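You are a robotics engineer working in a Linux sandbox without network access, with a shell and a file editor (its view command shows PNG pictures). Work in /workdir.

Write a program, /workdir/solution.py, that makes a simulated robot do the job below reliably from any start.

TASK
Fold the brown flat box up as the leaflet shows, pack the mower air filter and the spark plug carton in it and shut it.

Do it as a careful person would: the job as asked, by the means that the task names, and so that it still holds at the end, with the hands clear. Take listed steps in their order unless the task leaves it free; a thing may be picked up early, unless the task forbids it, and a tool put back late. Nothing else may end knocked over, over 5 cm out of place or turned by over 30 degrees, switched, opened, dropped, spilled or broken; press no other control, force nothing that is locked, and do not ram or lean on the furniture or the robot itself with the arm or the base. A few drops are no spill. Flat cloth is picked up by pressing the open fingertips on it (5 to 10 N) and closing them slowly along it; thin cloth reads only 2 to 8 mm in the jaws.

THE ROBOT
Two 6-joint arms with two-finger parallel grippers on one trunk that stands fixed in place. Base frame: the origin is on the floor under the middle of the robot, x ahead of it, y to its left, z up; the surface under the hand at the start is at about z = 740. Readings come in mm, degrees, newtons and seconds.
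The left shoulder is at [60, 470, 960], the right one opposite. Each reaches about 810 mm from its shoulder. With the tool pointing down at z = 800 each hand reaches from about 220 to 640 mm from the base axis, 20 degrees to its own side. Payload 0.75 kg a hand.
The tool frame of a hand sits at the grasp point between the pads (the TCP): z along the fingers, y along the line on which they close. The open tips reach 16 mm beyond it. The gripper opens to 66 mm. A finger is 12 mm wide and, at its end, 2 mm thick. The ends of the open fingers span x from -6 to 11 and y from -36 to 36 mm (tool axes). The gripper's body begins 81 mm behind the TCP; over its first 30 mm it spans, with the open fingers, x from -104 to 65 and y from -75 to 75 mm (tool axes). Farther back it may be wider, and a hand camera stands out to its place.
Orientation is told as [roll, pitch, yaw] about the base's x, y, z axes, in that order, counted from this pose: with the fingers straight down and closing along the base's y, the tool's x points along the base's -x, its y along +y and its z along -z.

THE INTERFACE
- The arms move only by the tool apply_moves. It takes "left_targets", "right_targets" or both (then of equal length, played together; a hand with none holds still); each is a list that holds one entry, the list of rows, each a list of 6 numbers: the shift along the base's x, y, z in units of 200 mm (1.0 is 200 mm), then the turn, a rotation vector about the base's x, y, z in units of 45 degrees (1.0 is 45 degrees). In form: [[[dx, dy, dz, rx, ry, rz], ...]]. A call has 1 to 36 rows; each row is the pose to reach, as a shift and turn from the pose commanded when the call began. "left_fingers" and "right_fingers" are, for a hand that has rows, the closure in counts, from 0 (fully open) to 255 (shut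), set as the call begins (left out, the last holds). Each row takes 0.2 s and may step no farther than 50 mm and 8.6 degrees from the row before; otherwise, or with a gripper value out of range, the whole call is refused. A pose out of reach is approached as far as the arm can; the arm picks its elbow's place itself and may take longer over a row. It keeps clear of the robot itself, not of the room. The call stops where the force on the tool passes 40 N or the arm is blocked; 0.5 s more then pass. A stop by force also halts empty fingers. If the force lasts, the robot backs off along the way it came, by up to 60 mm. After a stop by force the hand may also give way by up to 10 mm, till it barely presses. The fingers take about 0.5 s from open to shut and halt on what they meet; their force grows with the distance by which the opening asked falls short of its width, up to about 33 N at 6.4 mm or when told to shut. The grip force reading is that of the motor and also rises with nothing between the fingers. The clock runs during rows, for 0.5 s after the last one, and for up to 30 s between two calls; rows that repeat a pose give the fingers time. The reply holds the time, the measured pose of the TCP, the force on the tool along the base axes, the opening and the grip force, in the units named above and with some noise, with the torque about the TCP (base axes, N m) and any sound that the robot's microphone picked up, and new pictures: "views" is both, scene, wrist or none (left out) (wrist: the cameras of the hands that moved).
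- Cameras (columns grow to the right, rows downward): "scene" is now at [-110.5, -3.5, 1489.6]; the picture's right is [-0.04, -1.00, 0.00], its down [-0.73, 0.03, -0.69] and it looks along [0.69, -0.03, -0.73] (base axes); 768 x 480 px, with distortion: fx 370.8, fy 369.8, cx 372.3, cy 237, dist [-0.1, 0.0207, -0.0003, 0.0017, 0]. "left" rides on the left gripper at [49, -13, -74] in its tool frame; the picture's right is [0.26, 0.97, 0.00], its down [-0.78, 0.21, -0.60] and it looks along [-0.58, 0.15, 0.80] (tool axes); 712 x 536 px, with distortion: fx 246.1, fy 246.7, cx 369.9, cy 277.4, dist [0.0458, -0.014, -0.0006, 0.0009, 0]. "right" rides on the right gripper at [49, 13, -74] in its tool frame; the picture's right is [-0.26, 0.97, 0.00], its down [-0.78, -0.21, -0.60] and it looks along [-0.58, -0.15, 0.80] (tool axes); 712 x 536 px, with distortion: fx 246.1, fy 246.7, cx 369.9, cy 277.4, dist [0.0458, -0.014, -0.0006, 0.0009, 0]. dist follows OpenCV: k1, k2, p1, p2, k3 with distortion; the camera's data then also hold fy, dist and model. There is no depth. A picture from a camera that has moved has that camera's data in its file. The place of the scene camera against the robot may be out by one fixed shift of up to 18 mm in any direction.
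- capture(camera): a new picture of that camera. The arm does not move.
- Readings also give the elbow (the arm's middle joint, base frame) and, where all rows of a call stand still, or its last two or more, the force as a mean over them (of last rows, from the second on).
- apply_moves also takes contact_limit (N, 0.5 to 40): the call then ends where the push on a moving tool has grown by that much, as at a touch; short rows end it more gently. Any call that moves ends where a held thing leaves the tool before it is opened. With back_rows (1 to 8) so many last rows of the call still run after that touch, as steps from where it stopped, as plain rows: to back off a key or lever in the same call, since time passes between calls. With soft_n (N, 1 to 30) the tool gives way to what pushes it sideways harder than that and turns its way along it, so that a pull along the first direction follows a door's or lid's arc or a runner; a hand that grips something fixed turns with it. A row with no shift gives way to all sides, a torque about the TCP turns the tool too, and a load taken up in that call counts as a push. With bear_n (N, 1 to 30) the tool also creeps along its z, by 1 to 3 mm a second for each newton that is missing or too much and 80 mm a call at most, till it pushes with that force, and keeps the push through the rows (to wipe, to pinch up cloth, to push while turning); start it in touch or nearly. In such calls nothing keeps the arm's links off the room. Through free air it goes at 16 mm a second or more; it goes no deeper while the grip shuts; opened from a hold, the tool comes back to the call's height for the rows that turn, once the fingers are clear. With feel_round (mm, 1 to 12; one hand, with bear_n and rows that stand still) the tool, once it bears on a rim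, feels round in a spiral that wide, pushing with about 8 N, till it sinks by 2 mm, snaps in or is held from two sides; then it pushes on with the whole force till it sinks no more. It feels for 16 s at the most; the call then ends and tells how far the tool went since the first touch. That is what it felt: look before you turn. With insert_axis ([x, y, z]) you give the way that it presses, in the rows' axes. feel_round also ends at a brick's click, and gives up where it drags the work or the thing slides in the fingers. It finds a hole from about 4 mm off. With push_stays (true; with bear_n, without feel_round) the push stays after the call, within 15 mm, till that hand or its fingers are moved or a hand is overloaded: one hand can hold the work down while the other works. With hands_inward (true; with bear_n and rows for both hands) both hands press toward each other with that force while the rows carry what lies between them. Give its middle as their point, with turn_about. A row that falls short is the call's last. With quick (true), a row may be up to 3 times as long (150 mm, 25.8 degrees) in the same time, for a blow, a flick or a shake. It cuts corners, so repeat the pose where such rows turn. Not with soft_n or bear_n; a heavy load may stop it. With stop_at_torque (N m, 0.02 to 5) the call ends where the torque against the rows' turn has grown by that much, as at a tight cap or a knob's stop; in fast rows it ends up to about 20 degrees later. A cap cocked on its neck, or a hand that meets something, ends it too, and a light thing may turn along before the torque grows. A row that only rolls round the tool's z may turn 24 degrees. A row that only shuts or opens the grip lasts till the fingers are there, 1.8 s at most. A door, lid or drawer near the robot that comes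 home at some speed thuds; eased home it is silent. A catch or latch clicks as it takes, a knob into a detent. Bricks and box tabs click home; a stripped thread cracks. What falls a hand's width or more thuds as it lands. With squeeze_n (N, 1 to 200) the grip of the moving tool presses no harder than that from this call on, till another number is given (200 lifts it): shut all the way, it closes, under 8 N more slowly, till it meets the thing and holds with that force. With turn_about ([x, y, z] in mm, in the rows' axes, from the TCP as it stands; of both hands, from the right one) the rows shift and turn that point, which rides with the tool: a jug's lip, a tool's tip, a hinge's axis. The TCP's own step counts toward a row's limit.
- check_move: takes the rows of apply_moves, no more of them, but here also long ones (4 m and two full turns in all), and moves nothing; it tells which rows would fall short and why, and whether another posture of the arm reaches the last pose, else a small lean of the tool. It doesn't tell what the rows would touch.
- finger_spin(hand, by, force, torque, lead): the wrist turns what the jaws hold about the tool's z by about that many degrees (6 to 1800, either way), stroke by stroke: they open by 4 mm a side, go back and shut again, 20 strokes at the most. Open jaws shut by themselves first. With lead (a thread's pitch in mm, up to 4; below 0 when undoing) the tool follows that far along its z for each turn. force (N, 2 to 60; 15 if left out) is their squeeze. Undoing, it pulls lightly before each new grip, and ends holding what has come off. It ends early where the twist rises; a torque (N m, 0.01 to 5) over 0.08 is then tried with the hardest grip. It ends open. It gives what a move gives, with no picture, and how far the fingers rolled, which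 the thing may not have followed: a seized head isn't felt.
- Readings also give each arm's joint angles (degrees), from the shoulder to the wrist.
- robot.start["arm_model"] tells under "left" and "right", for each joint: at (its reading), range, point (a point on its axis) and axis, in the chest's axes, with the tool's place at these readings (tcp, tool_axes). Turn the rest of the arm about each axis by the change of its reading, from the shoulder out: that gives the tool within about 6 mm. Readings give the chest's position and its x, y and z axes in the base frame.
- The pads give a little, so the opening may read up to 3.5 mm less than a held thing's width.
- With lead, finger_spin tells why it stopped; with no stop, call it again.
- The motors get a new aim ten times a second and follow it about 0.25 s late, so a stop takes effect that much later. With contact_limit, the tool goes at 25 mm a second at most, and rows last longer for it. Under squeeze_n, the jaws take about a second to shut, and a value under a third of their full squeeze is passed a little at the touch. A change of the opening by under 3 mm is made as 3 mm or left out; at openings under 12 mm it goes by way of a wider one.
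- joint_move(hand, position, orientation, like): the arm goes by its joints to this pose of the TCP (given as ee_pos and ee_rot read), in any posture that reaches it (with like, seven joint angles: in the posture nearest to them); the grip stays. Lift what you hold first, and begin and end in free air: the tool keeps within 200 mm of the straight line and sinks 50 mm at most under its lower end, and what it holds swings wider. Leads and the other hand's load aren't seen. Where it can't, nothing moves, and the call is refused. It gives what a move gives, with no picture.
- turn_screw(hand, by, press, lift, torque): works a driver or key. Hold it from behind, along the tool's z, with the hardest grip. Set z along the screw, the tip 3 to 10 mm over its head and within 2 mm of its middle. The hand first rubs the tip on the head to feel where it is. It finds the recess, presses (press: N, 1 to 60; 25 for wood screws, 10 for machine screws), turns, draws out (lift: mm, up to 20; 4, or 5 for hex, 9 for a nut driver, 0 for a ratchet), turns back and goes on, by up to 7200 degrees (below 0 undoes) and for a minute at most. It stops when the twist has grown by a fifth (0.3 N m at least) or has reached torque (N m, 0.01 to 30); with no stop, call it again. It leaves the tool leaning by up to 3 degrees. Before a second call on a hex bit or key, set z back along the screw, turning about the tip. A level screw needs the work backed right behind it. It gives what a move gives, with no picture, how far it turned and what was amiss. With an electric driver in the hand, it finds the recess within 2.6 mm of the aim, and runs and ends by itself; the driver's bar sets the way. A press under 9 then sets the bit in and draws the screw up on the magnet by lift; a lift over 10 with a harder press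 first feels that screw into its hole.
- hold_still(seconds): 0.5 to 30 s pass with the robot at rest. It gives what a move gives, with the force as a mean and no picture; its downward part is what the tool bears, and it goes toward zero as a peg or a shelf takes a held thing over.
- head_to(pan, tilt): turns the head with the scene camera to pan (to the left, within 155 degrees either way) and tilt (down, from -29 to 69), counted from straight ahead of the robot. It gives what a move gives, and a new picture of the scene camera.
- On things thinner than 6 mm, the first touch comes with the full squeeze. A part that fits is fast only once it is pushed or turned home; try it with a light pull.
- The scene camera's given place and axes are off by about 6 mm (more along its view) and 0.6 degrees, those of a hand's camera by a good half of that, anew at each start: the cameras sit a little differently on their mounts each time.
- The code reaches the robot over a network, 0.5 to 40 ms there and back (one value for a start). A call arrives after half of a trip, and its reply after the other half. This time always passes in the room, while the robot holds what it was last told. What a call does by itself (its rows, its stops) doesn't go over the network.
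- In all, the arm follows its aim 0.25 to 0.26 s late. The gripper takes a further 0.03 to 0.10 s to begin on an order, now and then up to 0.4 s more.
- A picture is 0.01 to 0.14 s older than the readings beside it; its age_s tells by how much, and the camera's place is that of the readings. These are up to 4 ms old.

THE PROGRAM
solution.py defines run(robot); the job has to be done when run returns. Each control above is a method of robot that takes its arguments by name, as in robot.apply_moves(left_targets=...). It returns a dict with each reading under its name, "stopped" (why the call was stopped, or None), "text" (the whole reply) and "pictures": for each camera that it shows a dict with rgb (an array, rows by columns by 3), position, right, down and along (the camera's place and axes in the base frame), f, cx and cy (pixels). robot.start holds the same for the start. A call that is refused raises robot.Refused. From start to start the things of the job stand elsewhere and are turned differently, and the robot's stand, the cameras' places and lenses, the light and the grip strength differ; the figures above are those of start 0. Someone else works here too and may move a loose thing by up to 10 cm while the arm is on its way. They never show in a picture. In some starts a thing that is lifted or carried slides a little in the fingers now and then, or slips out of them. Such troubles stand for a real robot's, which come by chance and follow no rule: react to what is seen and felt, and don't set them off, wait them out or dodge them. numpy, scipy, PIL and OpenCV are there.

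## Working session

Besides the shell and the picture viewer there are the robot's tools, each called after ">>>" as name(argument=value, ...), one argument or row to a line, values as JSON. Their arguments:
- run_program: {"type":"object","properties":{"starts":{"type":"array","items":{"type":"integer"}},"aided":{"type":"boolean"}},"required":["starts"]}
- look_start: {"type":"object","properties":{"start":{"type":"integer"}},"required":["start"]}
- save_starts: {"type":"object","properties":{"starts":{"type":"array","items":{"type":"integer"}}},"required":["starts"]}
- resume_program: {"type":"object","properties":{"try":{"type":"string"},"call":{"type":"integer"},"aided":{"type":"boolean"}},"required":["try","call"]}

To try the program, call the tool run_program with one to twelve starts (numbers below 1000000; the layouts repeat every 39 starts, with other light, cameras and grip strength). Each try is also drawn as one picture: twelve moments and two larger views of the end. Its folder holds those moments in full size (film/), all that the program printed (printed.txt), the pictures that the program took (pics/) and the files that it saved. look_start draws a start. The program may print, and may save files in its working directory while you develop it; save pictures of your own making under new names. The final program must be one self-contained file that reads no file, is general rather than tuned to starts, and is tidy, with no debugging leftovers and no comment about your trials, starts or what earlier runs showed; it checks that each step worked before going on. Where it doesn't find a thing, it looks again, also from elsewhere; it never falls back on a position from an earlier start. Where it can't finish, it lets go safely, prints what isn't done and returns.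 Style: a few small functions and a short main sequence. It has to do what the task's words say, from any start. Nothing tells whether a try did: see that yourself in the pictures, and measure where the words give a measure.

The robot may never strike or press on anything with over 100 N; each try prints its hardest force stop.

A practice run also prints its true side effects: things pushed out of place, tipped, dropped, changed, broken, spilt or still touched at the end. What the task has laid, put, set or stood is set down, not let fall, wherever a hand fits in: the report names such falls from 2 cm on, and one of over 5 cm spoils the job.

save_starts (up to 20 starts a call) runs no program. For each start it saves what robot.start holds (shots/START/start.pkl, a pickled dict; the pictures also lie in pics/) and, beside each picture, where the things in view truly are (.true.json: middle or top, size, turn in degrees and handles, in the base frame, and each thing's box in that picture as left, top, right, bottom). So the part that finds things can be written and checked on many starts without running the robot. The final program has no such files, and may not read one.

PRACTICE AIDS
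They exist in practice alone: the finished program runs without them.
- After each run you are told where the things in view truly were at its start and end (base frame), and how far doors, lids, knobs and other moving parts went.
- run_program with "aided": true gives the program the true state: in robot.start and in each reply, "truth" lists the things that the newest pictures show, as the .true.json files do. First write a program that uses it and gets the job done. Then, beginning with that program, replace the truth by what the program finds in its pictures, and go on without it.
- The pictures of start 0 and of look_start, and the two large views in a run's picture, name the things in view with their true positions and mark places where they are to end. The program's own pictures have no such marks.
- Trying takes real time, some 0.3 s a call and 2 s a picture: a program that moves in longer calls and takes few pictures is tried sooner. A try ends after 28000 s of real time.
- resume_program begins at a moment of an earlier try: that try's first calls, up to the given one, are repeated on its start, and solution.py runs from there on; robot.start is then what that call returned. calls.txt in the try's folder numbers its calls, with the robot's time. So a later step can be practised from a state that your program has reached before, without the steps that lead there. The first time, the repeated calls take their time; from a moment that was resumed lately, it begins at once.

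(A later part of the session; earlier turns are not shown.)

```bash
cd /workdir; cat dev/vis.py
```

```text
# ---------------------------------------------------------------- seeing

class View:
    """An undistorted picture, with the camera's pose as it was read."""

    def __init__(self, picture):
        self.matrix = np.array([[picture['f'], 0, picture['cx']],
                                [0, picture.get('fy', picture['f']), picture['cy']], [0, 0, 1]])
        rgb, dist = np.ascontiguousarray(picture['rgb']), np.array(picture.get('dist', np.zeros(5)), float)
        self.rgb = cv2.GaussianBlur(cv2.undistort(rgb, self.matrix, dist).astype(np.float32), (0, 0), 0.7)
        axes = np.array([picture['right'], picture['down'], picture['along']], float).T
        self.pose = pose(Rotation.from_matrix(axes).as_matrix(), picture['position'])

    def pixels(self, points):
        """Pixels of points that are given in the camera's frame."""
        image = points @ self.matrix.T
        return image[..., :2] / np.maximum(image[..., 2:], 1.0)

    def colours(self, pixels):
        pixels = pixels.astype(np.float32)
        return cv2.remap(self.rgb, pixels[..., 0], pixels[..., 1], cv2.INTER_LINEAR)

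    def on_level(self, pixels, height, camera=None):
        """Where the rays through these pixels meet a level plane."""
        camera = self.pose if camera is None else camera
        pixels = np.asarray(pixels, float)
        rays = np.concatenate([pixels, np.ones_like(pixels[..., :1])], -1) @ inv(self.matrix).T @ camera[:3, :3].T
        return camera[:3, 3] + rays * ((height - camera[2, 3]) / np.minimum(rays[..., 2:], -1e-3))


def warmth(rgb):
    """Above zero on brown card, below zero on the blue table."""
    return (rgb[..., 0] - rgb[..., 2]) / (rgb.sum(-1) + 30)


def inside(outline, points):
    """Which points lie inside a polygon."""
    a, b = outline, np.roll(outline, -1, 0)
    x, y = points[:, :1], points[:, 1:2]
    crossing = (a[:, 1] > y) != (b[:, 1] > y)
    cut = a[:, 0] + (y - a[:, 1]) * (b[:, 0] - a[:, 0]) / (b[:, 1] - a[:, 1] + 1e-12)
    return (crossing & (x < cut)).sum(1) % 2 == 1


def first_hits(frames, eye, points):
    """For the rays from the eye through the points: the first panel met (-1: none) and how far past the point."""
    nearest, panel = np.full(len(points), np.inf), np.full(len(points), -1)
    lengths = np.linalg.norm(points - eye, axis=1)
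    for index, (name, (_, _, _, outline)) in enumerate(PANELS.items()):
        back = inv(frames[name])
        origin = apply(back, eye)
        rays = apply(back, points) - origin
        for level in (0.0, CARD):
            share = (level - origin[2]) / (rays[:, 2] + 1e-12)
            past = (share - 1) * lengths
            hit = (share > 0) & (past < nearest) & inside(outline, origin[:2] + rays[:, :2] * share[:, None])
            nearest[hit], panel[hit] = past[hit], index
    return panel, nearest


def edge_samples(spacing=5.0):
    """Points along all panels' edges in the flat box: panel index, point, outward normal."""
    owners, points, normals = [], [], []
    for index, (_, _, _, outline) in enumerate(PANELS.values()):
        for a, b in zip(outline, np.roll(outline, -1, 0)):
            count = int(np.linalg.norm(b - a) / spacing)
            along = unit(b - a)
            for share in (np.arange(count) + 0.5) / max(count, 1):
                owners.append(index)
                points.append([*(a + (b - a) * share), CARD / 2])
                normals.append([along[1], -along[0], 0])
    return np.array(owners), np.array(points), np.array(normals)


EDGE_OWNER, EDGE_POINT, EDGE_NORMAL = edge_samples()
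NAMES = list(PANELS)


def carried_by(creases):
    """The panels that move with these creases."""
    moved = list(creases)
    for name, (parent, *_) in PANELS.items():
        if parent in moved and name not in moved:
            moved.append(name)
    return moved


def visible_edges(view, camera, folds):
    """The edge points that a camera (pose in the box's frame) sees: their panel, their place on the flat box,
    their outward direction in the picture, and the panel that lies behind them (-1: none)."""
    frames = panel_frames(folds)
    stack = np.array([frames[name] for name in NAMES])[EDGE_OWNER]
    points = np.einsum('nij,nj->ni', stack[:, :3, :3], EDGE_POINT) + stack[:, :3, 3]
    outward, face = np.einsum('nij,nj->ni', stack[:, :3, :3], EDGE_NORMAL), stack[:, :3, 2]
    eye, back = camera[:3, 3], inv(camera)
    along = np.cross(face, outward)
    across = unit(np.cross(along, points - eye))
    across *= np.sign((across * outward).sum(1, keepdims=True))
    lift = np.sign((across * face).sum(1, keepdims=True)) * CARD / 2
    points = points + face * lift
    seen = apply(back, points)
    pixels = view.pixels(seen)
    step = view.pixels(apply(back, points + along)) - pixels
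    normals = unit(step[:, ::-1] * [1, -1] + 1e-9)
    normals *= np.sign(((view.pixels(apply(back, points + across)) - pixels) * normals).sum(1, keepdims=True))
    margin = across * np.maximum(2.0, 2.5 * seen[:, 2:] / view.matrix[0, 0])
    front, front_past = first_hits(frames, eye, points - margin)
    behind, behind_past = first_hits(frames, eye, points + margin)
    height, width = view.rgb.shape[:2]
    good = ((seen[:, 2] > 25) & (pixels > 3).all(1) & (pixels < [width - 4, height - 4]).all(1)
            & (front == EDGE_OWNER) & (behind != EDGE_OWNER) & (behind_past > -2))
    return EDGE_OWNER[good], (EDGE_POINT + Z * lift)[good], normals[good], behind[good], behind_past[good]


def place_edges(owners, flat, folds):
    frames = panel_frames(folds)
    stack = np.array([frames[name] for name in NAMES])[owners]
    return np.einsum('nij,nj->ni', stack[:, :3, :3], flat) + stack[:, :3, 3]


def find_outline(view, pixels, normals, reach):
    """How far along each normal the card ends and the blue table begins (nan where that is not seen)."""
    offsets = np.arange(-reach - 5, reach + 6.0)
    rgb = view.colours(pixels[:, None] + normals[:, None] * offsets[:, None])
    warm, light = warmth(rgb), rgb.sum(-1)
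    signal = rgb[..., 0] - rgb[..., 2]
    slope = signal[:, 4:-6] - signal[:, 6:-4]
    likely = ((warm[:, 2:-8] > 0.04) & (warm[:, 8:-2] < -0.02) & (light[:, 2:-8] > 110) & (light[:, 10:] > 110))
    score = np.where(likely, slope / (1 + (offsets[5:-5] / reach) ** 2), 0)
    return np.where(score.max(1) > 4, peak(slope, score.argmax(1)) - reach, np.nan)


def outline_score(view, camera, folds):
    """How well a picture shows card just inside, and the table just outside, the outline of a box folded like this."""
    owners, flat, normals, behind, _ = visible_edges(view, camera, folds)
    pixels = view.pixels(apply(inv(camera), place_edges(owners, flat, folds)))
    if not len(pixels):
        return 0.0
    rgb = view.colours(pixels[:, None] + normals[:, None] * np.array([-3.0, 3.0])[:, None])
    card, table = (warmth(rgb) > 0.04) & (rgb.sum(-1) > 70), (warmth(rgb) < -0.02) & (rgb.sum(-1) > 110)
    wrong = table[:, 0] | np.where(behind < 0, card[:, 1], table[:, 1])
    return float((card[:, 0] & table[:, 1] & (behind < 0)).sum() - wrong.sum())


def peak(slope, best):
    """Sub-pixel place of each row's maximum near the column `best`."""
    rows, best = np.arange(len(best)), np.clip(best, 1, slope.shape[1] - 2)
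    low, top, high = slope[rows, best - 1], slope[rows, best], slope[rows, best + 1]
    return best + np.clip(0.5 * (high - low) / np.maximum(2 * top - low - high, 1e-3), -1, 1)


def finger_outline():
    """Points on the open fingertips' outline in the tool's frame, with the outline's direction and outer side."""
    points = []
    for s in (1, -1):
        points += [([x, s * 33, 16], X, Z) for x in np.linspace(0.8, 6.8, 6)]
        for d in np.linspace(4, 28, 9):
            points.append(([-1.2 - 0.18 * d, s * 33, 16 - d], [-0.18, 0, -1], -X))
            points.append(([8.85 + 0.2 * d, s * (34 + 0.42 * d), 16 - d], [0.2, s * 0.42, -1], X + s * Y))
    return np.array(points, float).transpose(1, 0, 2)


def mount_shift(view, mount):
    """How far a hand camera sits from its nominal mount, from where it sees the open fingertips; None if unclear."""
    points, along, outward = finger_outline()

    def pixels(shift, extra=0):
        return view.pixels(apply(inv(mount), points + extra - shift))

    shift = np.zeros(3)
    for reach in (22, 14, 8, 4, 4):
        start = pixels(shift)
        normals = unit((pixels(shift, along) - start)[:, ::-1] * [1, -1])
        normals *= np.sign(((pixels(shift, outward) - start) * normals).sum(1, keepdims=True))
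        light = view.colours(start[:, None] + normals[:, None] * np.arange(-reach - 1, reach + 2.0)[:, None]).sum(-1)
        slope = light[:, 2:] - light[:, :-2]
        best = (slope / (light[:, 1:-1] + 100)).argmax(1)
        target = start + normals * (peak(slope, best) - reach)[:, None]
        fit = least_squares(lambda x: np.r_[((pixels(x) - target) * normals).sum(1), x / 6], shift, loss='soft_l1')
        shift = fit.x
    return shift if np.median(np.abs(fit.fun)) < 1.3 else None


def table_map(view, camera, cell=4.0):
    """The picture as a plan of the table, and the base x, y of each of its cells."""
    grid = np.stack(np.meshgrid(np.arange(60, 800, cell), np.arange(-520, 700, cell), indexing='ij'), -1)
    points = np.concatenate([grid, np.full_like(grid[..., :1], TABLE + CARD)], -1)
    return view.colours(view.pixels(apply(inv(camera), points))), grid


def find_flat_box(view, cell=4.0, half=85):
    """Rough x, y and turn of the flat box in a picture, or None."""
    rgb, grid = table_map(view, view.pose, cell)
    warm, lit = warmth(rgb), rgb.sum(-1) > 150
    evidence = (lit & (warm > 0.06)).astype(np.float32) - (lit & (warm < -0.03))
    evidence = np.pad(evidence, half)
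    best = (-np.inf,)
    for yaw in range(-180, 180, 3):
        shape = np.zeros((2 * half + 1,) * 2, np.uint8)
        for _, _, _, outline in PANELS.values():
            corners = outline @ turn(Z, yaw)[:2, :2].T / cell + half
            cv2.fillPoly(shape, [np.round(corners[:, ::-1]).astype(np.int32)], 1)
        stencil = 2.0 * shape - cv2.dilate(shape, np.ones((7, 7), np.uint8))
        score = cv2.matchTemplate(evidence, stencil.astype(np.float32), cv2.TM_CCORR) / shape.sum()
        if score.max() > best[0]:
            best = (score.max(), *grid[np.unravel_index(score.argmax(), score.shape)], yaw)
    return np.array(best[1:]) if best[0] > 0.45 else None


class Belief:
    """A Kalman filter over what is only roughly known: the joints' zero errors, the cameras' mounts,
    the box's place on the table and the angles of its creases."""

    SPREAD = {'left joints': [1.2] * 3 + [3.0] * 3, 'left mount': [3.0] * 3 + [0.25] * 3,
              'right joints': [1.2] * 3 + [3.0] * 3, 'right mount': [3.0] * 3 + [0.25] * 3,
              'scene mount': [12.0] * 3 + [0.6] * 3, 'jitter': [0.6] * 3 + [0.15] * 3, 'box': [20.0, 20.0, 4.0],
              **{name: [1e-3] for name in NAMES[1:]}}

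    def __init__(self):
        ends = np.cumsum([len(spread) for spread in self.SPREAD.values()])
        self.at = {key: np.arange(end - len(spread), end) for (key, spread), end in zip(self.SPREAD.items(), ends)}
        self.x = np.zeros(ends[-1])
        self.cov = np.diag(np.concatenate(list(self.SPREAD.values())) ** 2)

    def __getitem__(self, key):
        values = self.x[self.at[key]]
        return values[0] if len(values) == 1 else values

    def expect(self, key, value, spread):
        """Replaces what is known about a quantity."""
        at = self.at[key]
        self.x[at] = value
        self.cov[at, :] = self.cov[:, at] = 0
        self.cov[at, at] = np.square(spread)

    def loosen(self, key, spread):
        self.cov[self.at[key], self.at[key]] += np.square(spread)

    def doubt(self, key):
        return np.sqrt(self.cov[self.at[key], self.at[key]])

    def box(self, x=None):
        px, py, yaw = (self.x if x is None else x)[self.at['box']]
        return pose(turn(Z, yaw), [px, py, TABLE])

    def folds(self, x=None):
        return {name: (self.x if x is None else x)[self.at[name][0]] for name in NAMES[1:]}

    def camera(self, name, view, reply, x=None):
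        """The true pose of the camera that took a picture."""
        x = self.x if x is None else x
        error = x[self.at[name + ' mount']] + x[self.at['jitter']] * (name != 'scene')
        error = pose(from_rotvec(error[3:]), error[:3])
        if name == 'scene':
            return view.pose @ error
        tool = read_pose(reply, name)
        joints = inverse(name, tool, read_joints(reply, name))
        return forward(name, joints + x[self.at[name + ' joints']]) @ error @ inv(tool) @ view.pose

    def scan(self, name, view, reply, creases, angles):
        """Tries these angles on the creases, and expects the one that suits the picture best."""
        camera = inv(self.box()) @ self.camera(name, view, reply)
        scores = [outline_score(view, camera, {**self.folds(), **dict.fromkeys(creases, angle)}) for angle in angles]
        scores = np.convolve(np.pad(scores, 1, 'edge'), [0.2, 0.6, 0.2], 'valid')
        note('scan', creases, *[f'{a:.0f}:{s:.0f}' for a, s in zip(angles, scores - scores.max()) if s > -12])
        for crease in creases:
            self.expect(crease, angles[scores.argmax()], 3.0)

    def update(self, name, view, reply, reaches=(12, 8, 5, 3, 3), skip=()):
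        """Fits the box's edges, but for the panels in `skip`, to a picture. Returns how many edge points agree."""
        self.expect('jitter', 0.0, self.SPREAD['jitter'])
        prior, x = inv(self.cov), self.x.copy()
        keys = [key for key in self.at if key.split()[0] not in {'left', 'right', 'scene'} - {name}]
        free = [i for key in keys for i in self.at[key] if self.cov[i, i] > 1e-4]

        def in_box(x):
            return inv(self.box(x)) @ self.camera(name, view, reply, x)

        def predicted(x):
            return view.pixels(apply(inv(in_box(x)), place_edges(owners, flat, self.folds(x))))

        for reach in reaches:
            owners, flat, normals, behind, _ = visible_edges(view, in_box(x), self.folds(x))
            if len(owners) < 10:
                return 0
            pixels = predicted(x)
            offset = np.where((behind < 0) & ~np.isin(owners, [NAMES.index(panel) for panel in skip]), find_outline(view, pixels, normals, reach), np.nan)
            found = ~np.isnan(offset)
            owners, flat, normals, pixels, offset = owners[found], flat[found], normals[found], pixels[found], offset[found]
            if len(owners) < 10:
                return 0
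            slopes = np.zeros((len(owners), len(x)))
            for i in free:
                slopes[:, i] = ((predicted(x + np.eye(len(x))[i] * 0.01) - pixels) * normals).sum(1) / 0.01
            step = np.zeros(len(x))
            for scale in reach / np.array([1.0, 2, 3, 4, 5]):
                error = offset - slopes @ step
                weight = 1 / (1 + (error / scale) ** 2) ** 2 / (scale + 1) ** 2
                information = prior + slopes.T @ (slopes * weight[:, None])
                step = np.linalg.solve(information, slopes.T @ (weight * offset) + prior @ (self.x - x))
            x = x + step
        self.x, self.cov = x, inv(information)
        self.last = (view, in_box(x), int((np.abs(error) < 1).sum()), len(found), float(np.sqrt(np.mean(np.minimum(error ** 2, 4)))))
        return int((np.abs(error) < 1).sum())
```

```bash
cd /workdir; cat dev/mot.py dev/cal.py
```

```text
# ---------------------------------------------------------------- moving

class Trouble(Exception):
    """A step did not work and cannot be mended."""


COMPLIANCE = np.array([0.37, 0.2, 0.22, 0.6, 0.4, 0.6])  # degrees that each joint gives for 1 N m


def joint_torques(hand, joints, force, point=(0, 0, 0), torque=np.zeros(3)):
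    """The torque (N m) on each joint from a force at a point of the tool, and from a torque on it."""
    tool, points, axes = chain(hand, joints)
    return np.cross(axes, apply(tool, point) - points) @ force / 1000 + axes @ torque


def gravity(hand, joints):
    """Roughly the torque (N m) that the arm's weight puts on each joint."""
    tool, points, axes = chain(hand, joints)
    masses = ((0.8, (points[0] + points[2]) / 2, 1), (0.9, (points[2] + points[3]) / 2, 2), (0.9, apply(tool, [-10, 0, -110]), 5))
    return np.array([sum(mass * np.cross(centre - points[j], -Z) @ axes[j] / 102 for mass, centre, last in masses if j <= last)
                     for j in range(6)])


def jacobian(hand, joints):
    """The tool's shift (base axes) and turn (its own axes) for one degree of each joint."""
    tool, points, axes = chain(hand, joints)
    return np.vstack([np.radians(np.cross(axes, tool[:3, 3] - points)).T, (axes @ tool[:3, :3]).T])


class Arm:
    """One arm. Its joints come to rest off their command, by a bias, a sag under the arm's weight and a play from
    friction. A Kalman filter learns these, and the error of `aim`, the commanded pose; the rows make up for them."""

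    def __init__(self, hand, belief, reply):
        self.hand, self.belief, self.contact, self.carrying = hand, belief, np.zeros(3), False
        self.read(reply)
        self.lag = np.array([[-0.1, 0, 0, 0, -0.1, 0], [0, 0.2, 0.06, 0.6, 0.3, 0], [0.15, 1.0, 0.45, 0.2, 0.2, 0.2]])
        self.cov = np.diag(np.r_[[0.1, 0.3, 0.3, 0.1, 0.1, 0.1], [0, 0.05, 0.08, 0.2, 0.2, 0],
                                 [0.05, 0.2, 0.15, 0.07, 0.07, 0.07], np.zeros(6)] ** 2)
        self.restart()

    def restart(self):
        """At the start and after a stop, the command is known only from where the arm stands and how it strains."""
        self.wanted, self.way, self.travel = self.joints, np.zeros(6), np.zeros(6)
        self.press = 0.0
        self.aim = forward(self.hand, self.joints - (self.lag * self.causes(self.joints)).sum(0) - COMPLIANCE * self.strain)
        self.doubt_aim()

    def doubt_aim(self):
        self.cov[18:, :] = self.cov[:, 18:] = 0
        self.cov[18:, 18:] = np.diag([2.5, 2.5, 3, 0.5, 0.5, 0.3]) ** 2

    def causes(self, joints):
        return np.array([np.ones(6), gravity(self.hand, joints), -self.way * max(0.45, 1 - self.press / 30)])

    def tool(self):
        """Where the tool truly is."""
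        return forward(self.hand, self.joints + self.belief[self.hand + ' joints'])

    def goal(self):
        """Where the tool was last asked to be."""
        return forward(self.hand, self.wanted + self.belief[self.hand + ' joints'])

    def solve(self, path, joints=None):
        """The joint readings along a path of true tool poses; None if the arm cannot follow it."""
        zero = self.belief[self.hand + ' joints']
        joints, result = self.wanted if joints is None else joints, []
        for tool in path:
            following = inverse(self.hand, tool, joints + zero)
            if following is None:
                note('Traceback: too far', tool[:3, 3], tool[:3, 2])
                return None
            following = following - zero
            if ((following < JOINT_LOW + [3, 3, 16, 3, 3, 3]).any() or (following > JOINT_HIGH - 3).any()
                    or np.abs(following - joints).max() > 30):
                note('Traceback: limit', joints, following, tool[:3, 3])
                return None
            joints = following
            result.append(joints)
        return result

    def rows(self, course, press):
        """The rows for a course of joint readings, while the point `contact` bears down with `press` newtons."""
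        start, rows = self.aim, []
        for joints in course:
            step = joints - self.wanted
            self.travel = np.where(step * self.travel >= 0, self.travel + step, step)
            self.way = np.clip(self.way + step / 0.12, -1, 1)
            self.cov[range(6), range(6)] += np.array([1, 6, 6, 2, 3, 2]) ** 2 * 1e-4 * min(np.abs(step[:5]).max(), 3)
            self.wanted = joints
            self.press += np.clip(press - self.press, -8, 5)
            give = COMPLIANCE * joint_torques(self.hand, joints, -Z * self.press, self.contact)
            aim = forward(self.hand, joints + give - (self.lag * self.causes(joints)).sum(0))
            distance, angle = gap(self.aim, aim)
            self.aim = between(self.aim, aim, 1 / max(1, distance / 49, angle / 8.4))
            rows.append([*(self.aim[:3, 3] - start[:3, 3]) / 200, *rotvec(self.aim[:3, :3] @ start[:3, :3].T) / 45])
        return rows

    def read(self, reply):
        self.joints = inverse(self.hand, read_pose(reply, self.hand), read_joints(reply, self.hand))
        if self.joints is None:
            self.joints = read_joints(reply, self.hand)
        self.opening = reply[self.hand + '_grip_width']
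        self.strain = joint_torques(self.hand, self.joints, reply[self.hand + '_contact_force'], torque=reply[self.hand + '_torque'])

    def learn(self):
        """After a move through free air: learns from the joints that moved how far they trail."""
        moved = (np.abs(self.way) == 1) & (np.abs(self.travel) > 0.2)
        sent, causes = inverse(self.hand, self.aim, self.joints), self.causes(self.joints)
        if sent is None or not moved.any():
            return
        slopes = np.hstack([*map(np.diag, causes), np.linalg.pinv(jacobian(self.hand, sent))])[moved]
        surprise = (self.joints - sent - (self.lag * causes).sum(0))[moved]
        gain = self.cov @ slopes.T @ inv(slopes @ self.cov @ slopes.T + np.eye(moved.sum()) * 0.07 ** 2)
        change = gain @ surprise
        self.cov -= gain @ slopes @ self.cov
        self.lag += change[:18].reshape(3, 6)
        self.lag[2] = np.clip(self.lag[2], 0.05, 2.0)
        self.aim = shifted(self.aim @ pose(from_rotvec(change[21:])), change[18:21])


def sample(start, waypoints, speed):
    """Poses, one for each row, along straight lines through the waypoints at `speed` mm a row, easing in at the end."""
    corners = [start, *waypoints]
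    lengths = [max(d / speed, a / min(5.5, speed * 0.5), 1e-6) for d, a in map(gap, corners, corners[1:])]
    marks = np.r_[0, np.cumsum(lengths)]
    easing = [d for d in (1.5 / speed, 5 / speed, 12 / speed, 24 / speed) if d < min(1.6, marks[-1] * 0.8) and speed > 3]
    steady = marks[-1] - max(easing, default=0)
    times = np.r_[np.linspace(0, steady, int(np.ceil(steady)) + 1)[1:], marks[-1] - np.array([0, *easing][-2::-1])]
    legs = np.clip(np.searchsorted(marks, times) - 1, 0, len(lengths) - 1)
    return [between(corners[i], corners[i + 1], (t - marks[i]) / lengths[i]) for i, t in zip(legs, times)]


class Rig:
    """The robot with what is known about it and about the box."""

    def __init__(self, robot):
        self.robot, self.reply, self.belief = robot, robot.start, Belief()
        self.arms = {hand: Arm(hand, self.belief, robot.start) for hand in SIDE}

    def play(self, courses, fingers=None, free=True, press=0.0, **options):
        """Plays courses of joint readings, for one hand or both together."""
        count = max(max(len(course), int(abs(press - self.arms[hand].press) / 5) + 1) for hand, course in courses.items())
        courses = {hand: [course[min(i, len(course) - 1)] for i in range(count + 1)] for hand, course in courses.items()}
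        for first in range(0, count + 1, 36):
            call = {hand + '_targets': [self.arms[hand].rows(course[first:first + 36], press)] for hand, course in courses.items()}
            call.update({hand + '_fingers': int(round(255 * (1 - width / 66))) for hand, width in (fingers or {}).items()})
            self.reply = self.robot.apply_moves(**call, **options)
            for arm in self.arms.values():
                arm.read(self.reply)
            for hand in courses: KD.append((hand,self.reply['stopped'],self.arms[hand].aim,self.arms[hand].joints,self.arms[hand].strain,self.arms[hand].way))
            if self.reply['stopped'] or 'out of reach' in self.reply['text']:
                for hand in courses:
                    self.arms[hand].restart()
                note('stopped', self.reply['stopped'] or [l for l in self.reply['text'].splitlines() if 'out of reach' in l])
                return False
        for hand in courses if free and not press else ():
            self.arms[hand].learn()
        return True

    def move(self, hand, *waypoints, speed=28.0, fingers=None, free=True, settle=None, **options):
        """Moves the tool through true poses; with `settle`, goes on until it is that near to the last one."""
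        arm = self.arms[hand]
        course = arm.solve(sample(arm.goal(), waypoints, speed))
        if course is None:
            raise Trouble(f'the {hand} arm cannot follow its path')
        done = self.play({hand: course}, None if fingers is None else {hand: fingers}, free, **options)
        if not done and len(waypoints) == 1 and 'left the tool' in self.reply['text'] and not arm.carrying:
            done = self.play({hand: arm.solve(sample(arm.goal(), waypoints, speed))}, None if fingers is None else {hand: fingers}, free, **options)
        for _ in range(4 if done and settle else 0):
            if gap(arm.tool(), arm.goal())[0] < settle:
                break
            arm.wanted = arm.joints
            self.play({hand: [course[-1]]})
        told(self, hand)
        return done

    def swing(self, hand, tool, *onward, **options):
        """Goes to a pose in free air by turning each joint evenly, never below the move's lower end; then straight on."""
        start, end = self.arms[hand].wanted + self.belief[hand + ' joints'], inverse(hand, tool)
        if end is None:
            raise Trouble(f'the {hand} arm cannot reach')
        path = [forward(hand, start + (end - start) * share) for share in np.linspace(0, 1, 11)]
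        floor = min(apply(path[0], PAD)[2], apply(tool, PAD)[2])
        return self.move(hand, *[raised(step, floor) for step in path[1:]], *onward, **options)

    def look(self, camera, reaches=(12, 8, 5, 3, 3), creases=(), angles=()):
        """Takes a picture and fits the box to it, trying `angles` on the `creases`. Returns how many edge points agree."""
        belief, reply = self.belief, {**self.reply, **self.robot.capture(camera=camera)}
        view = View(reply['pictures'][camera])
        before = belief.x.copy(), belief.cov.copy()
        agreed = belief.update(camera, view, reply, reaches, carried_by(creases))
        if creases:
            belief.scan(camera, view, reply, creases, angles)
            belief.loosen('box', [1.5, 1.5, 0.5])
            agreed = belief.update(camera, view, reply, (5, 3, 3))
        keep_look(self, camera, reply, before, agreed)
        return agreed


# ---------------------------------------------------------------- getting to know the arms

def tool_frame(pointing, jaw, position=(0, 0, 0)):
    """The tool's pose with the fingers along `pointing` and its y as near to `jaw` as can be."""
    z = unit(pointing)
    y = unit(jaw - z * (z @ jaw))
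    return pose(np.array([np.cross(y, z), y, z]).T, position)


def park(hand):
    return pose(TOOL_DOWN, [340, 400 * SIDE[hand], 1000])


def survey_poses(rig, hand):
    """Tool poses of varied lean and roll from which the hand's camera sees the flat box."""
    arm, middle = rig.arms[hand], apply(rig.belief.box(), [0, 20 + 50 * SIDE[hand], 0])
    heading = unit((middle - shoulder(hand)) * [1, 1, 0])
    across = np.cross(Z, heading)
    poses = []
    for lean, swing, roll in ((10, 0, 20), (45, 25, -50), (20, -25, 70), (35, 0, 0), (5, 15, -20)):
        pointing = turn(heading, swing * SIDE[hand]) @ turn(across, -lean) @ -Z
        frame = tool_frame(pointing, turn(Z, roll * SIDE[hand]) @ across)
        sight = frame[:3, :3] @ unit([-0.25, 0, 1])
        place = middle - sight * 130 / -sight[2]
        place[0] = np.clip(place[0], 290 + 120 * pointing[0], 440)
        for _ in range(40):
            joints = inverse(hand, shifted(frame, place))
            if joints is not None and joints[2] > 40:
                break
            place = place + unit((shoulder(hand) - place) * [0.3, 1, 0]) * 10
        poses.append(shifted(frame, place))
    return poses


def survey(rig):
    """Finds the flat box and learns the arms' and cameras' errors from it."""
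    belief = rig.belief
    for hand in SIDE:
        view = View(rig.robot.start['pictures'][hand])
        shift = mount_shift(view, inv(read_pose(rig.robot.start, hand)) @ view.pose)
        belief.expect(hand + ' mount', [*shift, 0, 0, 0], [0.7, 0.7, 1.0, 0.25, 0.25, 0.25])
    rig.play({hand: arm.solve(sample(arm.goal(), [park(hand)], 28)) for hand, arm in rig.arms.items()})
    reply = rig.robot.head_to(pan=3, tilt=54)
    belief.expect('box', find_flat_box(View(reply['pictures']['scene'])), [20, 20, 4])
    belief.update('scene', View(reply['pictures']['scene']), reply)
    for hand in SIDE:
        for count, tool in enumerate(survey_poses(rig, hand)):
            try:
                rig.move(hand, tool)
            except Trouble:
                note('skip')
                continue
            rig.look(hand, (40, 25, 12, 6, 3, 3) if count < 3 else (12, 6, 3, 3))
        note(hand, belief[hand + ' joints'], belief.doubt(hand + ' joints'), belief[hand + ' mount'], *rig.arms[hand].lag)
        rig.move(hand, park(hand))
```

```bash
cd /workdir; cat dev/fold.py
```

```text
# ---------------------------------------------------------------- handling card

PAD = np.array([3.8, 0, 16])  # the middle of the shut fingers' end, in the tool's frame
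CLEAR = TABLE + 110  # a height for the fingertips that clears the box while its lid lies flat


def sind(degrees):
    return np.sin(np.radians(degrees))


def cosd(degrees):
    return np.cos(np.radians(degrees))


def tip(opening, finger):
    """The end of one finger (-1 or 1) in the tool's frame."""
    return PAD + Y * finger * (opening / 2 + 2)


def placed(frame, local, point):
    """The pose, turned as `frame`, that puts a point of the tool on a place."""
    return pose(frame[:3, :3], np.asarray(point, float) - frame[:3, :3] @ local)


def raised(tool, height=CLEAR):
    return shifted(tool, Z * max(0.0, height - apply(tool, PAD)[2]))


def crease_frame(name, along=0.0):
    """A frame on a flat panel's crease, in the box's frame: x points out over the panel, z up."""
    _, point, axis, _ = PANELS[name]
    outward = np.cross(Z, axis)
    return pose(np.array([outward, np.cross(Z, outward), Z]).T, point + np.abs(axis) * along)


def panel_pose(rig, name, **folds):
    """The motion from a panel's place in the flat box to its place in the room."""
    return rig.belief.box() @ panel_frames({**rig.belief.folds(), **folds})[name]


def bearing(force):
    """Options of a move that keeps pressing straight down."""
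    return dict(press=force, bear_n=force, push_stays=True, insert_axis=[0, 0, -1])


def bear(rig, hand, tool, contact, force, opening):
    """Sets a point of the tool down on what lies under it at this pose, and bears on it."""
    arm = rig.arms[hand]
    arm.contact = contact
    rig.swing(hand, raised(tool), shifted(tool, Z * 30), fingers=opening)
    rig.move(hand, shifted(tool, Z * 6), settle=2.0)
    rig.move(hand, tool, speed=3, free=False)
    rig.move(hand, tool, press=force)


def lift_off(rig, hand, height=45.0):
    """Ends a press by going straight up."""
    arm = rig.arms[hand]
    rig.move(hand, shifted(arm.goal(), Z * height), speed=10, free=False)
    arm.restart()


def watch(rig, hand, creases=(), angles=(), spread=(6, 6, 2)):
    rig.belief.loosen('box', spread)
    n = rig.look(hand, (28, 16, 9, 5, 3), creases, angles)
    cl(rig, hand)
    return n


def pivot(arm, axis, degrees):
    """Poses that turn the tool about the point with which it bears."""
    start = arm.goal()
    return [about(apply(start, arm.contact), axis, degrees * share) @ start for share in np.linspace(0, 1, 5)[1:]]


def hold_down(rig, hand, point, lean, force):
    """Presses the shut fingers, leaning toward their own arm, on a point of the box's bottom plane."""
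    frame = tool_frame([0, -SIDE[hand] * sind(lean), -cosd(lean)], -SIDE[hand] * -X)
    tool = rig.belief.box() @ placed(frame, PAD, [*point, CARD][:3])
    bear(rig, hand, tool, PAD, force, 0)
    rig.move(hand, tool, **bearing(force))


def jaw_span(width, inset, lean, angle):
    """The opening at which leaning jaws, whose inner tip stands `inset` inside a crease, hold its panel at this angle."""
    reach = np.linspace(0, width, 50)
    x, z = inset + reach * cosd(angle) + CARD / 2 * sind(angle), reach * sind(angle) - CARD / 2 * (1 + cosd(angle))
    touched = z * cosd(lean) - x * sind(lean) > -2
    return (x * cosd(lean) + z * sind(lean))[touched].max(initial=0)


def pinch(rig, name, along, width, wanted):
    """Raises a panel with the left hand: the inner fingertip holds the card down inside the crease, the outer finger
    bears on the panel's edge, and the hand leans over and shuts. It folds so far that `wanted` degrees may stay."""
    arm, angle = rig.arms['left'], rig.belief[name]
    flat = angle < 5
    inset = min(60 - width, 12) if flat else min(0.92 * width, 57 - width * cosd(angle))
    lean, top = (-2.8, 18) if flat else (-1.0, np.interp(inset, [18, 34], [49, 35]))
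    force, squeeze = (24, 16) if flat else (21, 13)
    crease = rig.C = rig.belief.box() @ crease_frame(name, along)
    flip = np.sign(crease_frame(name)[:2, 0].sum())

    def standing(lean, opening):
        arm.contact = tip(opening, -flip)
        return crease @ placed(tool_frame([sind(lean), 0, -cosd(lean)], flip * X), arm.contact, [-inset - 2, 0, CARD / 2])

    span = jaw_span(width, inset, lean, angle)
    bear(rig, 'left', standing(lean, min(span + 9, 66)), arm.contact, force, min(span + 9, 66))
    rig.move('left', standing(lean, span), fingers=span - 6, squeeze_n=squeeze, speed=3, **bearing(force))
    last = max(jaw_span(width, inset, top, wanted / 0.6) - 2, 0)
    for _ in range(9):
        before, upright = arm.opening, lean < top
        lean, opening = min(lean + (21 if flat else 12.5), top), max(arm.opening - 10, last)
        rig.move('left', standing(lean, (arm.opening + opening) / 2), fingers=opening, squeeze_n=squeeze if upright else 20, speed=8, **bearing(force))
        if lean == top and (arm.opening < last + 4 or arm.opening > before - 2 or angle < 18):
            break
    peek(rig, 'left', f'last {last:.1f}')
    rig.robot.hold_still(seconds=12 if arm.opening < 0.5 * width else 3)
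    rig.move('left', standing(lean, arm.opening), **bearing(7))
    for share in (0.33, 0.67, 1.0)[0 if arm.opening < 35 else 2 * flat or 1:]:
        opening = arm.opening + (66 - arm.opening) * share
        rig.move('left', standing(top + (15 - top) * share, opening), fingers=opening, speed=10, **bearing(7))
    lift_off(rig, 'left', 20)
    rig.move('left', raised(standing(0, 66)))


def crease_up(rig, name, along, width, wanted):
    """Pinches a panel up, again and again, until it rests at about `wanted` degrees."""
    for _ in range(7):
        if rig.belief[name] >= wanted - 4:
            return
        pinch(rig, name, along, width, wanted)
        watch(rig, 'left', [name], np.arange(0, 120, 3.0))
    raise Trouble(f'the {name} does not stay up')


def face_grip(rig, name, point, pointing, flip):
    """The tool's pose for a grip on both faces of a panel; point and pointing are given in the flat box."""
    return panel_pose(rig, name) @ placed(tool_frame(pointing, flip * Z), PAD, [*point, CARD / 2])


def take_wall(rig, hand, tool, squeeze=25):
    rig.swing(hand, raised(tool), shifted(tool, -tool[:3, 2] * 30), fingers=26)
    rig.move(hand, tool, settle=1.5)
    rig.move(hand, tool, fingers=0, squeeze_n=squeeze, free=False)
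    return 0.5 < rig.arms[hand].opening < 5


def leave_wall(rig, hand):
    arm = rig.arms[hand]
    rig.move(hand, arm.goal(), fingers=24, free=False)
    away = shifted(arm.goal(), -arm.goal()[:3, 2] * 45)
    rig.move(hand, away, raised(away))


def carry_box(rig, x, y, yaw):
    """Slides the box to a place by its far side wall."""
    tool = face_grip(rig, 'side+', (120, 0), -X, -1)
    note('grip', take_wall(rig, 'left', tool))
    box = rig.belief.box()
    rig.move('left', *[between(box, pose(turn(Z, yaw), [x, y, TABLE]), share) @ inv(box) @ tool for share in (0.25, 0.5, 0.75, 1)], speed=8, settle=1.5)
    rig.belief.expect('box', [x, y, yaw], [3, 3, 2])
    leave_wall(rig, 'left')
    watch(rig, 'left')


def fold_ear(rig, name, over=160):
    s, end = (1 if name[-1] == '+' else -1), (1 if name.startswith('back') else -1)
    arm, start = rig.arms['left'], rig.belief[name]
    crease = panel_pose(rig, 'side' + name[-1]) @ crease_frame(name)

    def arc(tool, first, last):
        return [about(crease[:3, 3], -crease[:3, 1], a - start) @ tool for a in np.linspace(first, last, int(abs(last - first) / 10) + 2)]
    grips = [face_grip(rig, name, (s * 121, end * 110), -s * X, flip) for flip in (1, -1)]
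    tool = min(grips, key=lambda tool: abs(inverse('left', arc(tool, start, over / 2)[-1])[5]))
    rig.C = rig.belief.box()
    note('grip', take_wall(rig, 'left', tool))
    rig.move('left', *arc(tool, start, over), speed=10, free=False)
    peek(rig, 'left')
    rig.robot.hold_still(seconds=15)
    rig.move('left', *arc(tool, over, 0.56 * over), speed=10, free=False)
    rig.belief.expect(name, 0.56 * over, 5)
    leave_wall(rig, 'left')
    watch(rig, 'left')
```

```bash
cd /workdir; cat dev/front.py dev/shut.py dev/h2.py dev/lib2.py
```

```text
def chain_point(front, upper, inset):
    """A point (box frame) on the inner wall's outer face, `inset` from its edge, at these angles of the front
    wall and of the two creases above it together."""
    rim = np.clip(upper - 13, upper / 2, 93)
    return apply(panel_frames({'front': front, 'rim': rim, 'inner': upper - rim})['inner'], [0, -184.7 + inset, 0])


def raise_front(rig):
    arm, box = rig.arms['right'], rig.belief.box()
    rig.C = box

    def at(point):
        return box @ placed(tool_frame([0, sind(45), -cosd(45)], Y), PAD - Y * 33, point)

    bear(rig, 'right', at([0, -196, 1.5]), tip(66, -1), 3, 66)
    rig.move('right', at([0, -180, 1.5]), speed=4, press=3)
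    rig.move('right', *[at(chain_point(a, 8 + a / 6, min(5 + a / 4, 15))) for a in range(10, 90, 10)], speed=8, free=False)
    peek(rig, 'scene')
    rig.move('right', at([0, -190, 75]), free=False, speed=15)
    peek(rig, 'right')


def roll_front(rig):
    arm, box = rig.arms['right'], rig.belief.box()

    def at(point, lean=45, opening=66):
        return box @ placed(tool_frame([0, sind(lean), -cosd(lean)], Y), PAD + Y * opening / 2, point)

    rig.move('right', at([0, -185, 100]), at([0, -175, 62]), at(chain_point(45, 0, 10)))
    rig.move('right', *[at(chain_point(a, a / 4, 8)) for a in (60, 70, 80, 88)], speed=8, free=False)
    peek(rig, 'scene')
    arm.contact = tip(66, 1)
    for upper, lean, press in ((40, 40, 4), (60, 32, 8), (80, 22, 11), (100, 10, 12)):
        rig.move('right', at(chain_point(88, upper, 4 + upper / 10), lean), speed=8, press=press)
        peek(rig, 'scene')
    save_state(rig, 'f')
    for upper, lean in ((110, 8), (125, 6), (140, 0), (160, 0)):
        point = chain_point(90, upper, 14)
        opening = point[1] + 83.5
        arm.contact = tip(opening, 1)
        rig.move('right', at(point, lean, opening), fingers=opening, squeeze_n=200, speed=6, press=min(12, (175 - upper) / 4))
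        peek(rig, 'right')
        if upper == 125:
            lift_off(rig, 'left')
            rig.swing('left', raised(rig.arms['left'].goal()), park('left'))
    rig.move('right', at([0, -78, 17], 0, 0), fingers=0, speed=6, free=False)
    note([l for l in rig.reply['text'].splitlines() if l.split(':')[0] not in rig.reply])
    peek(rig, 'right')
    rig.move('right', arm.goal(), fingers=30, free=False)
    peek(rig, 'right')
    rig.move('right', raised(arm.goal()))
    watch(rig, 'right')


def on_card(name, place, **folds):
    """A point (box frame) on a panel's outer face, in the middle of the box's width; `place` is its y on the flat box."""
    return apply(panel_frames(folds)[name], [0, place, 0])


def lid_pusher(rig, back, lid=0.0, inset=34.0, opening=0.0, lean=45.0):
    """The left tool's pose that bears on the lid's outer face with its upper finger, `inset` from the lid's end."""
    frame = tool_frame([0, -sind(lean), -cosd(lean)], Y)
    return rig.belief.box() @ placed(frame, PAD - Y * (opening / 2 + 1), on_card('lid', 283.5 - inset, back=back, lid=lid))


def push_back_wall(rig, below):
    """The left fingers go under the lid, where it would be at the angle `below`, and push it upright."""
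    start = lid_pusher(rig, below)
    behind = shifted(start, rig.belief.box()[:3, 1] * 55)
    rig.move('left', raised(rig.arms['left'].goal(), TABLE + 170), raised(behind, TABLE + 170), behind, fingers=6, settle=2)
    rig.move('left', start, fingers=0)
    rig.move('left', *[lid_pusher(rig, back) for back in np.linspace(below, 91, 9)], lid_pusher(rig, 91, 12), speed=14, free=False)


def raise_lid(rig, angle=68):
    """The right hand holds the tray. The left takes the flap and pulls lid and back wall up together, which
    makes the back wall's crease the softer one, and then pushes them upright."""
    box = rig.C = rig.belief.box()

    def lifted(back, pull):
        frames = panel_frames({'back': back, 'flap': rig.belief['flap']})
        grip = placed(tool_frame(-Y, -Z), PAD, [0, 299, CARD / 2])
        return shifted(box @ frames['flap'] @ grip, (box @ frames['lid'])[:3, 1] * pull)

    note('grip', take_wall(rig, 'right', face_grip(rig, 'side-', (-121, -25), [cosd(35), sind(35), 0], -1)))
    note('grip', take_wall(rig, 'left', lifted(0, 0)))
    rig.move('left', *[lifted(back, 2) for back in np.linspace(0, angle, 7)], speed=14, free=False)
    peek(rig)
    rig.move('left', *[lifted(back, 0) for back in np.linspace(angle, 22, 4)], speed=18, free=False)
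    leave_wall(rig, 'left')
    peek(rig)
    push_back_wall(rig, 7)
    rig.robot.hold_still(seconds=4)
    rig.move('left', *[lid_pusher(rig, back) for back in (75, 60, 45, 30)], shifted(lid_pusher(rig, 30), box[:3, 1] * 55), speed=20, free=False)
    leave_wall(rig, 'right')
    peek(rig)


def from_front(rig, point, local=PAD, lean=45.0):
    """The right tool's pose, leaning out over the front wall, with one of its points at a point of the box's frame."""
    return rig.belief.box() @ placed(tool_frame([0, sind(lean), -cosd(lean)], Y), local, point)


def shut_lid(rig):
    box = rig.C = rig.belief.box()
    left, right, flap = rig.arms['left'], rig.arms['right'], rig.belief['flap']
    wide = 42.0

    def on_flap(lid, angle):
        return from_front(rig, on_card('flap', 283.5 + 24, back=88, lid=lid, flap=angle), PAD - Y * wide / 2)

    bear(rig, 'right', from_front(rig, [0, -77.5, 53], lean=50), PAD, 22, 0)
    push_back_wall(rig, 25)
    rig.move('left', *[lid_pusher(rig, 90, lid, 45) for lid in (20, 30, 40, 50, 58)], speed=14, free=False)
    peek(rig)
    rig.move('right', right.goal(), free=False)
    peek(rig)
    rig.move('right', from_front(rig, [0, -80, 68], lean=50), from_front(rig, [0, -140, 90], lean=50), from_front(rig, [0, -165, 140]), speed=14, free=False)
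    watch(rig, 'right')
    box = rig.C = rig.belief.box()
    lid = rig.belief['lid']
    near = shifted(on_flap(lid, flap), box[:3, :3] @ [0, -8, 16])
    rig.move('right', shifted(near, box[:3, :3] @ [0, -30, 15]), near, fingers=wide, settle=1.5)
    peek(rig, 'right')
    rig.move('right', on_flap(lid, flap), on_flap(63, flap + 3), speed=5, free=False)
    peek(rig)
    save_state(rig, 'm')
    stop = box @ placed(tool_frame([0, -sind(45), -cosd(45)], Y), PAD, [0, 86, 34])
    rig.move('left', shifted(left.goal(), box[:3, :3] @ [0, 25, 25]), shifted(stop, box[:3, :3] @ [0, 25, 50]), shifted(stop, box[:3, 1] * 12), settle=1.5)
    peek(rig, 'left')
    rig.move('left', stop, speed=4, free=False)
    peek(rig)
    extra = np.zeros(3)
    for lid, angle in ((63, 80), (64, 95), (66, 108), (69, 110), (73, 110), (77, 110), (80, 106)):
        goal = on_flap(lid, angle)
        rig.move('right', shifted(goal, extra), speed=5, free=False)
        yielded = (left.tool() - stop)[:3, 3] @ box[:3, 1]
        extra += 0.8 * ((goal - right.tool())[:3, 3] + box[:3, 1] * yielded)
        peek(rig, 'right', f'{lid} {angle:.0f} extra {extra} yielded {yielded:.1f}')
    save_state(rig, 'n')
    down = extra * [0, 0, 1] + box[:3, 1] * yielded
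    upper = [on_card('lid', 283.5 - 28, back=88, lid=lid) for lid in (80, 82, 87, 92)]
    rig.move('right', shifted(from_front(rig, upper[0], tip(wide, 1), 30), down), speed=6, free=False)
    peek(rig, 'right')
    right.contact = tip(66, 1)
    rig.move('right', shifted(from_front(rig, upper[1], tip(66, 1), 18), down), fingers=66, speed=6, free=False)
    peek(rig, 'right')
    rig.move('right', *[from_front(rig, point, tip(66, 1), 18) for point in upper[2:]], speed=6, press=10)
    peek(rig, 'right')
    rig.move('left', shifted(left.goal(), [0, 40, 50]), free=False)
    rig.move('right', shifted(right.goal(), Z * 45), shifted(right.goal(), [0, -100, 100]), speed=10, free=False)
    peek(rig)
    rig.robot.hold_still(seconds=20)
    peek(rig, 'right')

def cheat(rig,o,box=True):
    """set crease angles (and rough box pose) from truth (dev)"""
    for t in o['truth']:
        if t['name'][15:] in TN: rig.belief.expect(TN[t['name'][15:]],t['now'],1.0 if abs(t['now'])>2 else 1e-3)
        if t['name']=='brown flat box' and box: rig.belief.expect('box',[*t['centre'][:2],t['yaw']],[3,3,1])
def cl(rig,hand):
    o=LOG[-1]['reply']
    if 'truth' not in o: return
    cheat(rig,o);n=rig.belief.update(hand,View(o['pictures'][hand]),o,(10,5,3,3))
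    LOG[-1]['cheat']=(rig.belief.x.copy(),rig.belief.cov.copy())
    note('  cheat',n,rig.belief['box'])

import pickle,os
np.set_printoptions(precision=1,suppress=True,linewidth=220)
LOG=[];KD=[];SEEN={};BEL={}
def told(rig,hand):
    arm=rig.arms[hand];C=getattr(rig,'C',None)
    if C is None: C=rig.belief.box()
    T=inv(C)@arm.tool();G=inv(C)@arm.goal()
    tips=apply(T,[[0,-arm.opening/2,16],[0,arm.opening/2,16]])
    note(hand[0],'tips',*(tips if arm.opening>1 else tips[:1]),'z',(T[:3,2]*57.3).round(1),'err',(T-G)[:3,3],'P',round(arm.press),'F',(np.array(rig.reply[hand+'_contact_force'])@C[:3,:3]).round(),'w',arm.opening,rig.reply[hand+'_grasp_force'],'t',rig.reply['clock'],rig.reply.get('heard') or '')
TXT=open('log.txt','w')
def note(*a):
    print(*a,file=TXT); TXT.flush()
TN={'right side':'side+','left side':'side-','front wall':'front','wall top':'rim','inner wall':'inner','back wall':'back','lid':'lid','lid flap':'flap',
 'right front ear':'front ear+','left front ear':'front ear-','right back ear':'back ear+','left back ear':'back ear-','right lid wing':'wing+','left lid wing':'wing-'}
def tru(o):
    f={TN[t['name'][15:]]:t['now'] for t in o.get('truth',[]) if t['name'][15:] in TN}
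    b=[t for t in o.get('truth',[]) if t['name']=='brown flat box']
    return (f"{b[0]['centre']} {b[0]['yaw']:.0f} t{b[0]['tilt']} " if b else '')+' '.join(f'{k}={f[k]:.1f}' for k in NAMES if k in f and abs(f[k]-SEEN.get(k,0))>0.3 and not SEEN.update({k:f[k]}))
def keep_look(rig,camera,reply,before,agreed):
    b=rig.belief
    LOG.append(dict(camera=camera,reply=reply,before=before,after=(b.x.copy(),b.cov.copy())))
    note('LOOK',len(LOG)-1,camera,agreed,b.last[3:] if agreed else '',b['box'],' '.join(f'{k}={v:.0f}' for k,v in b.folds().items() if abs(v-BEL.get(k,0))>0.7 and not BEL.update({k:v})),'| TRUE',tru(reply))
def peek(rig,camera='scene',tag=''):
    o={**rig.reply,**rig.robot.capture(camera=camera)};b=rig.belief
    LOG.append(dict(camera=camera,reply=o,before=(b.x.copy(),b.cov.copy()),after=(b.x.copy(),b.cov.copy())))
    note('PEEK',len(LOG)-1,tag,o['clock'],tru(o))
    return o
def dump():
    pickle.dump(LOG,open('log.pkl','wb'));pickle.dump(KD,open('kd.pkl','wb'))
def save_state(rig,name,**extra):
    d=dict(x=rig.belief.x,cov=rig.belief.cov,arms={h:{k:v for k,v in a.__dict__.items() if k!='belief'} for h,a in rig.arms.items()},extra=extra,rig={k:v for k,v in rig.__dict__.items() if k not in('robot','reply','belief','arms')})
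    pickle.dump(d,open(f'state_{name}.pkl','wb'));note('STATE',name,'calls',rig.robot.n,'clock',rig.reply['clock'])
def load_state(rig,path):
    d=pickle.load(open(path,'rb'))
    rig.belief.x,rig.belief.cov=d['x'],d['cov']
    for h,a in rig.arms.items(): a.__dict__.update(d['arms'][h])
    rig.__dict__.update(d['rig'])
    return d['extra']
class Counted:
    def __init__(s,r): s.r=r;s.n=0;s.start=r.start;s.Refused=r.Refused
    def __getattr__(s,k):
        f=getattr(s.r,k)
        def g(*a,**kw):
            s.n+=1;return f(*a,**kw)
        return g
def run(robot):
    import traceback
    rig=Rig(Counted(robot))
    try: main(rig)
    except Exception: note(traceback.format_exc())
    dump()
```

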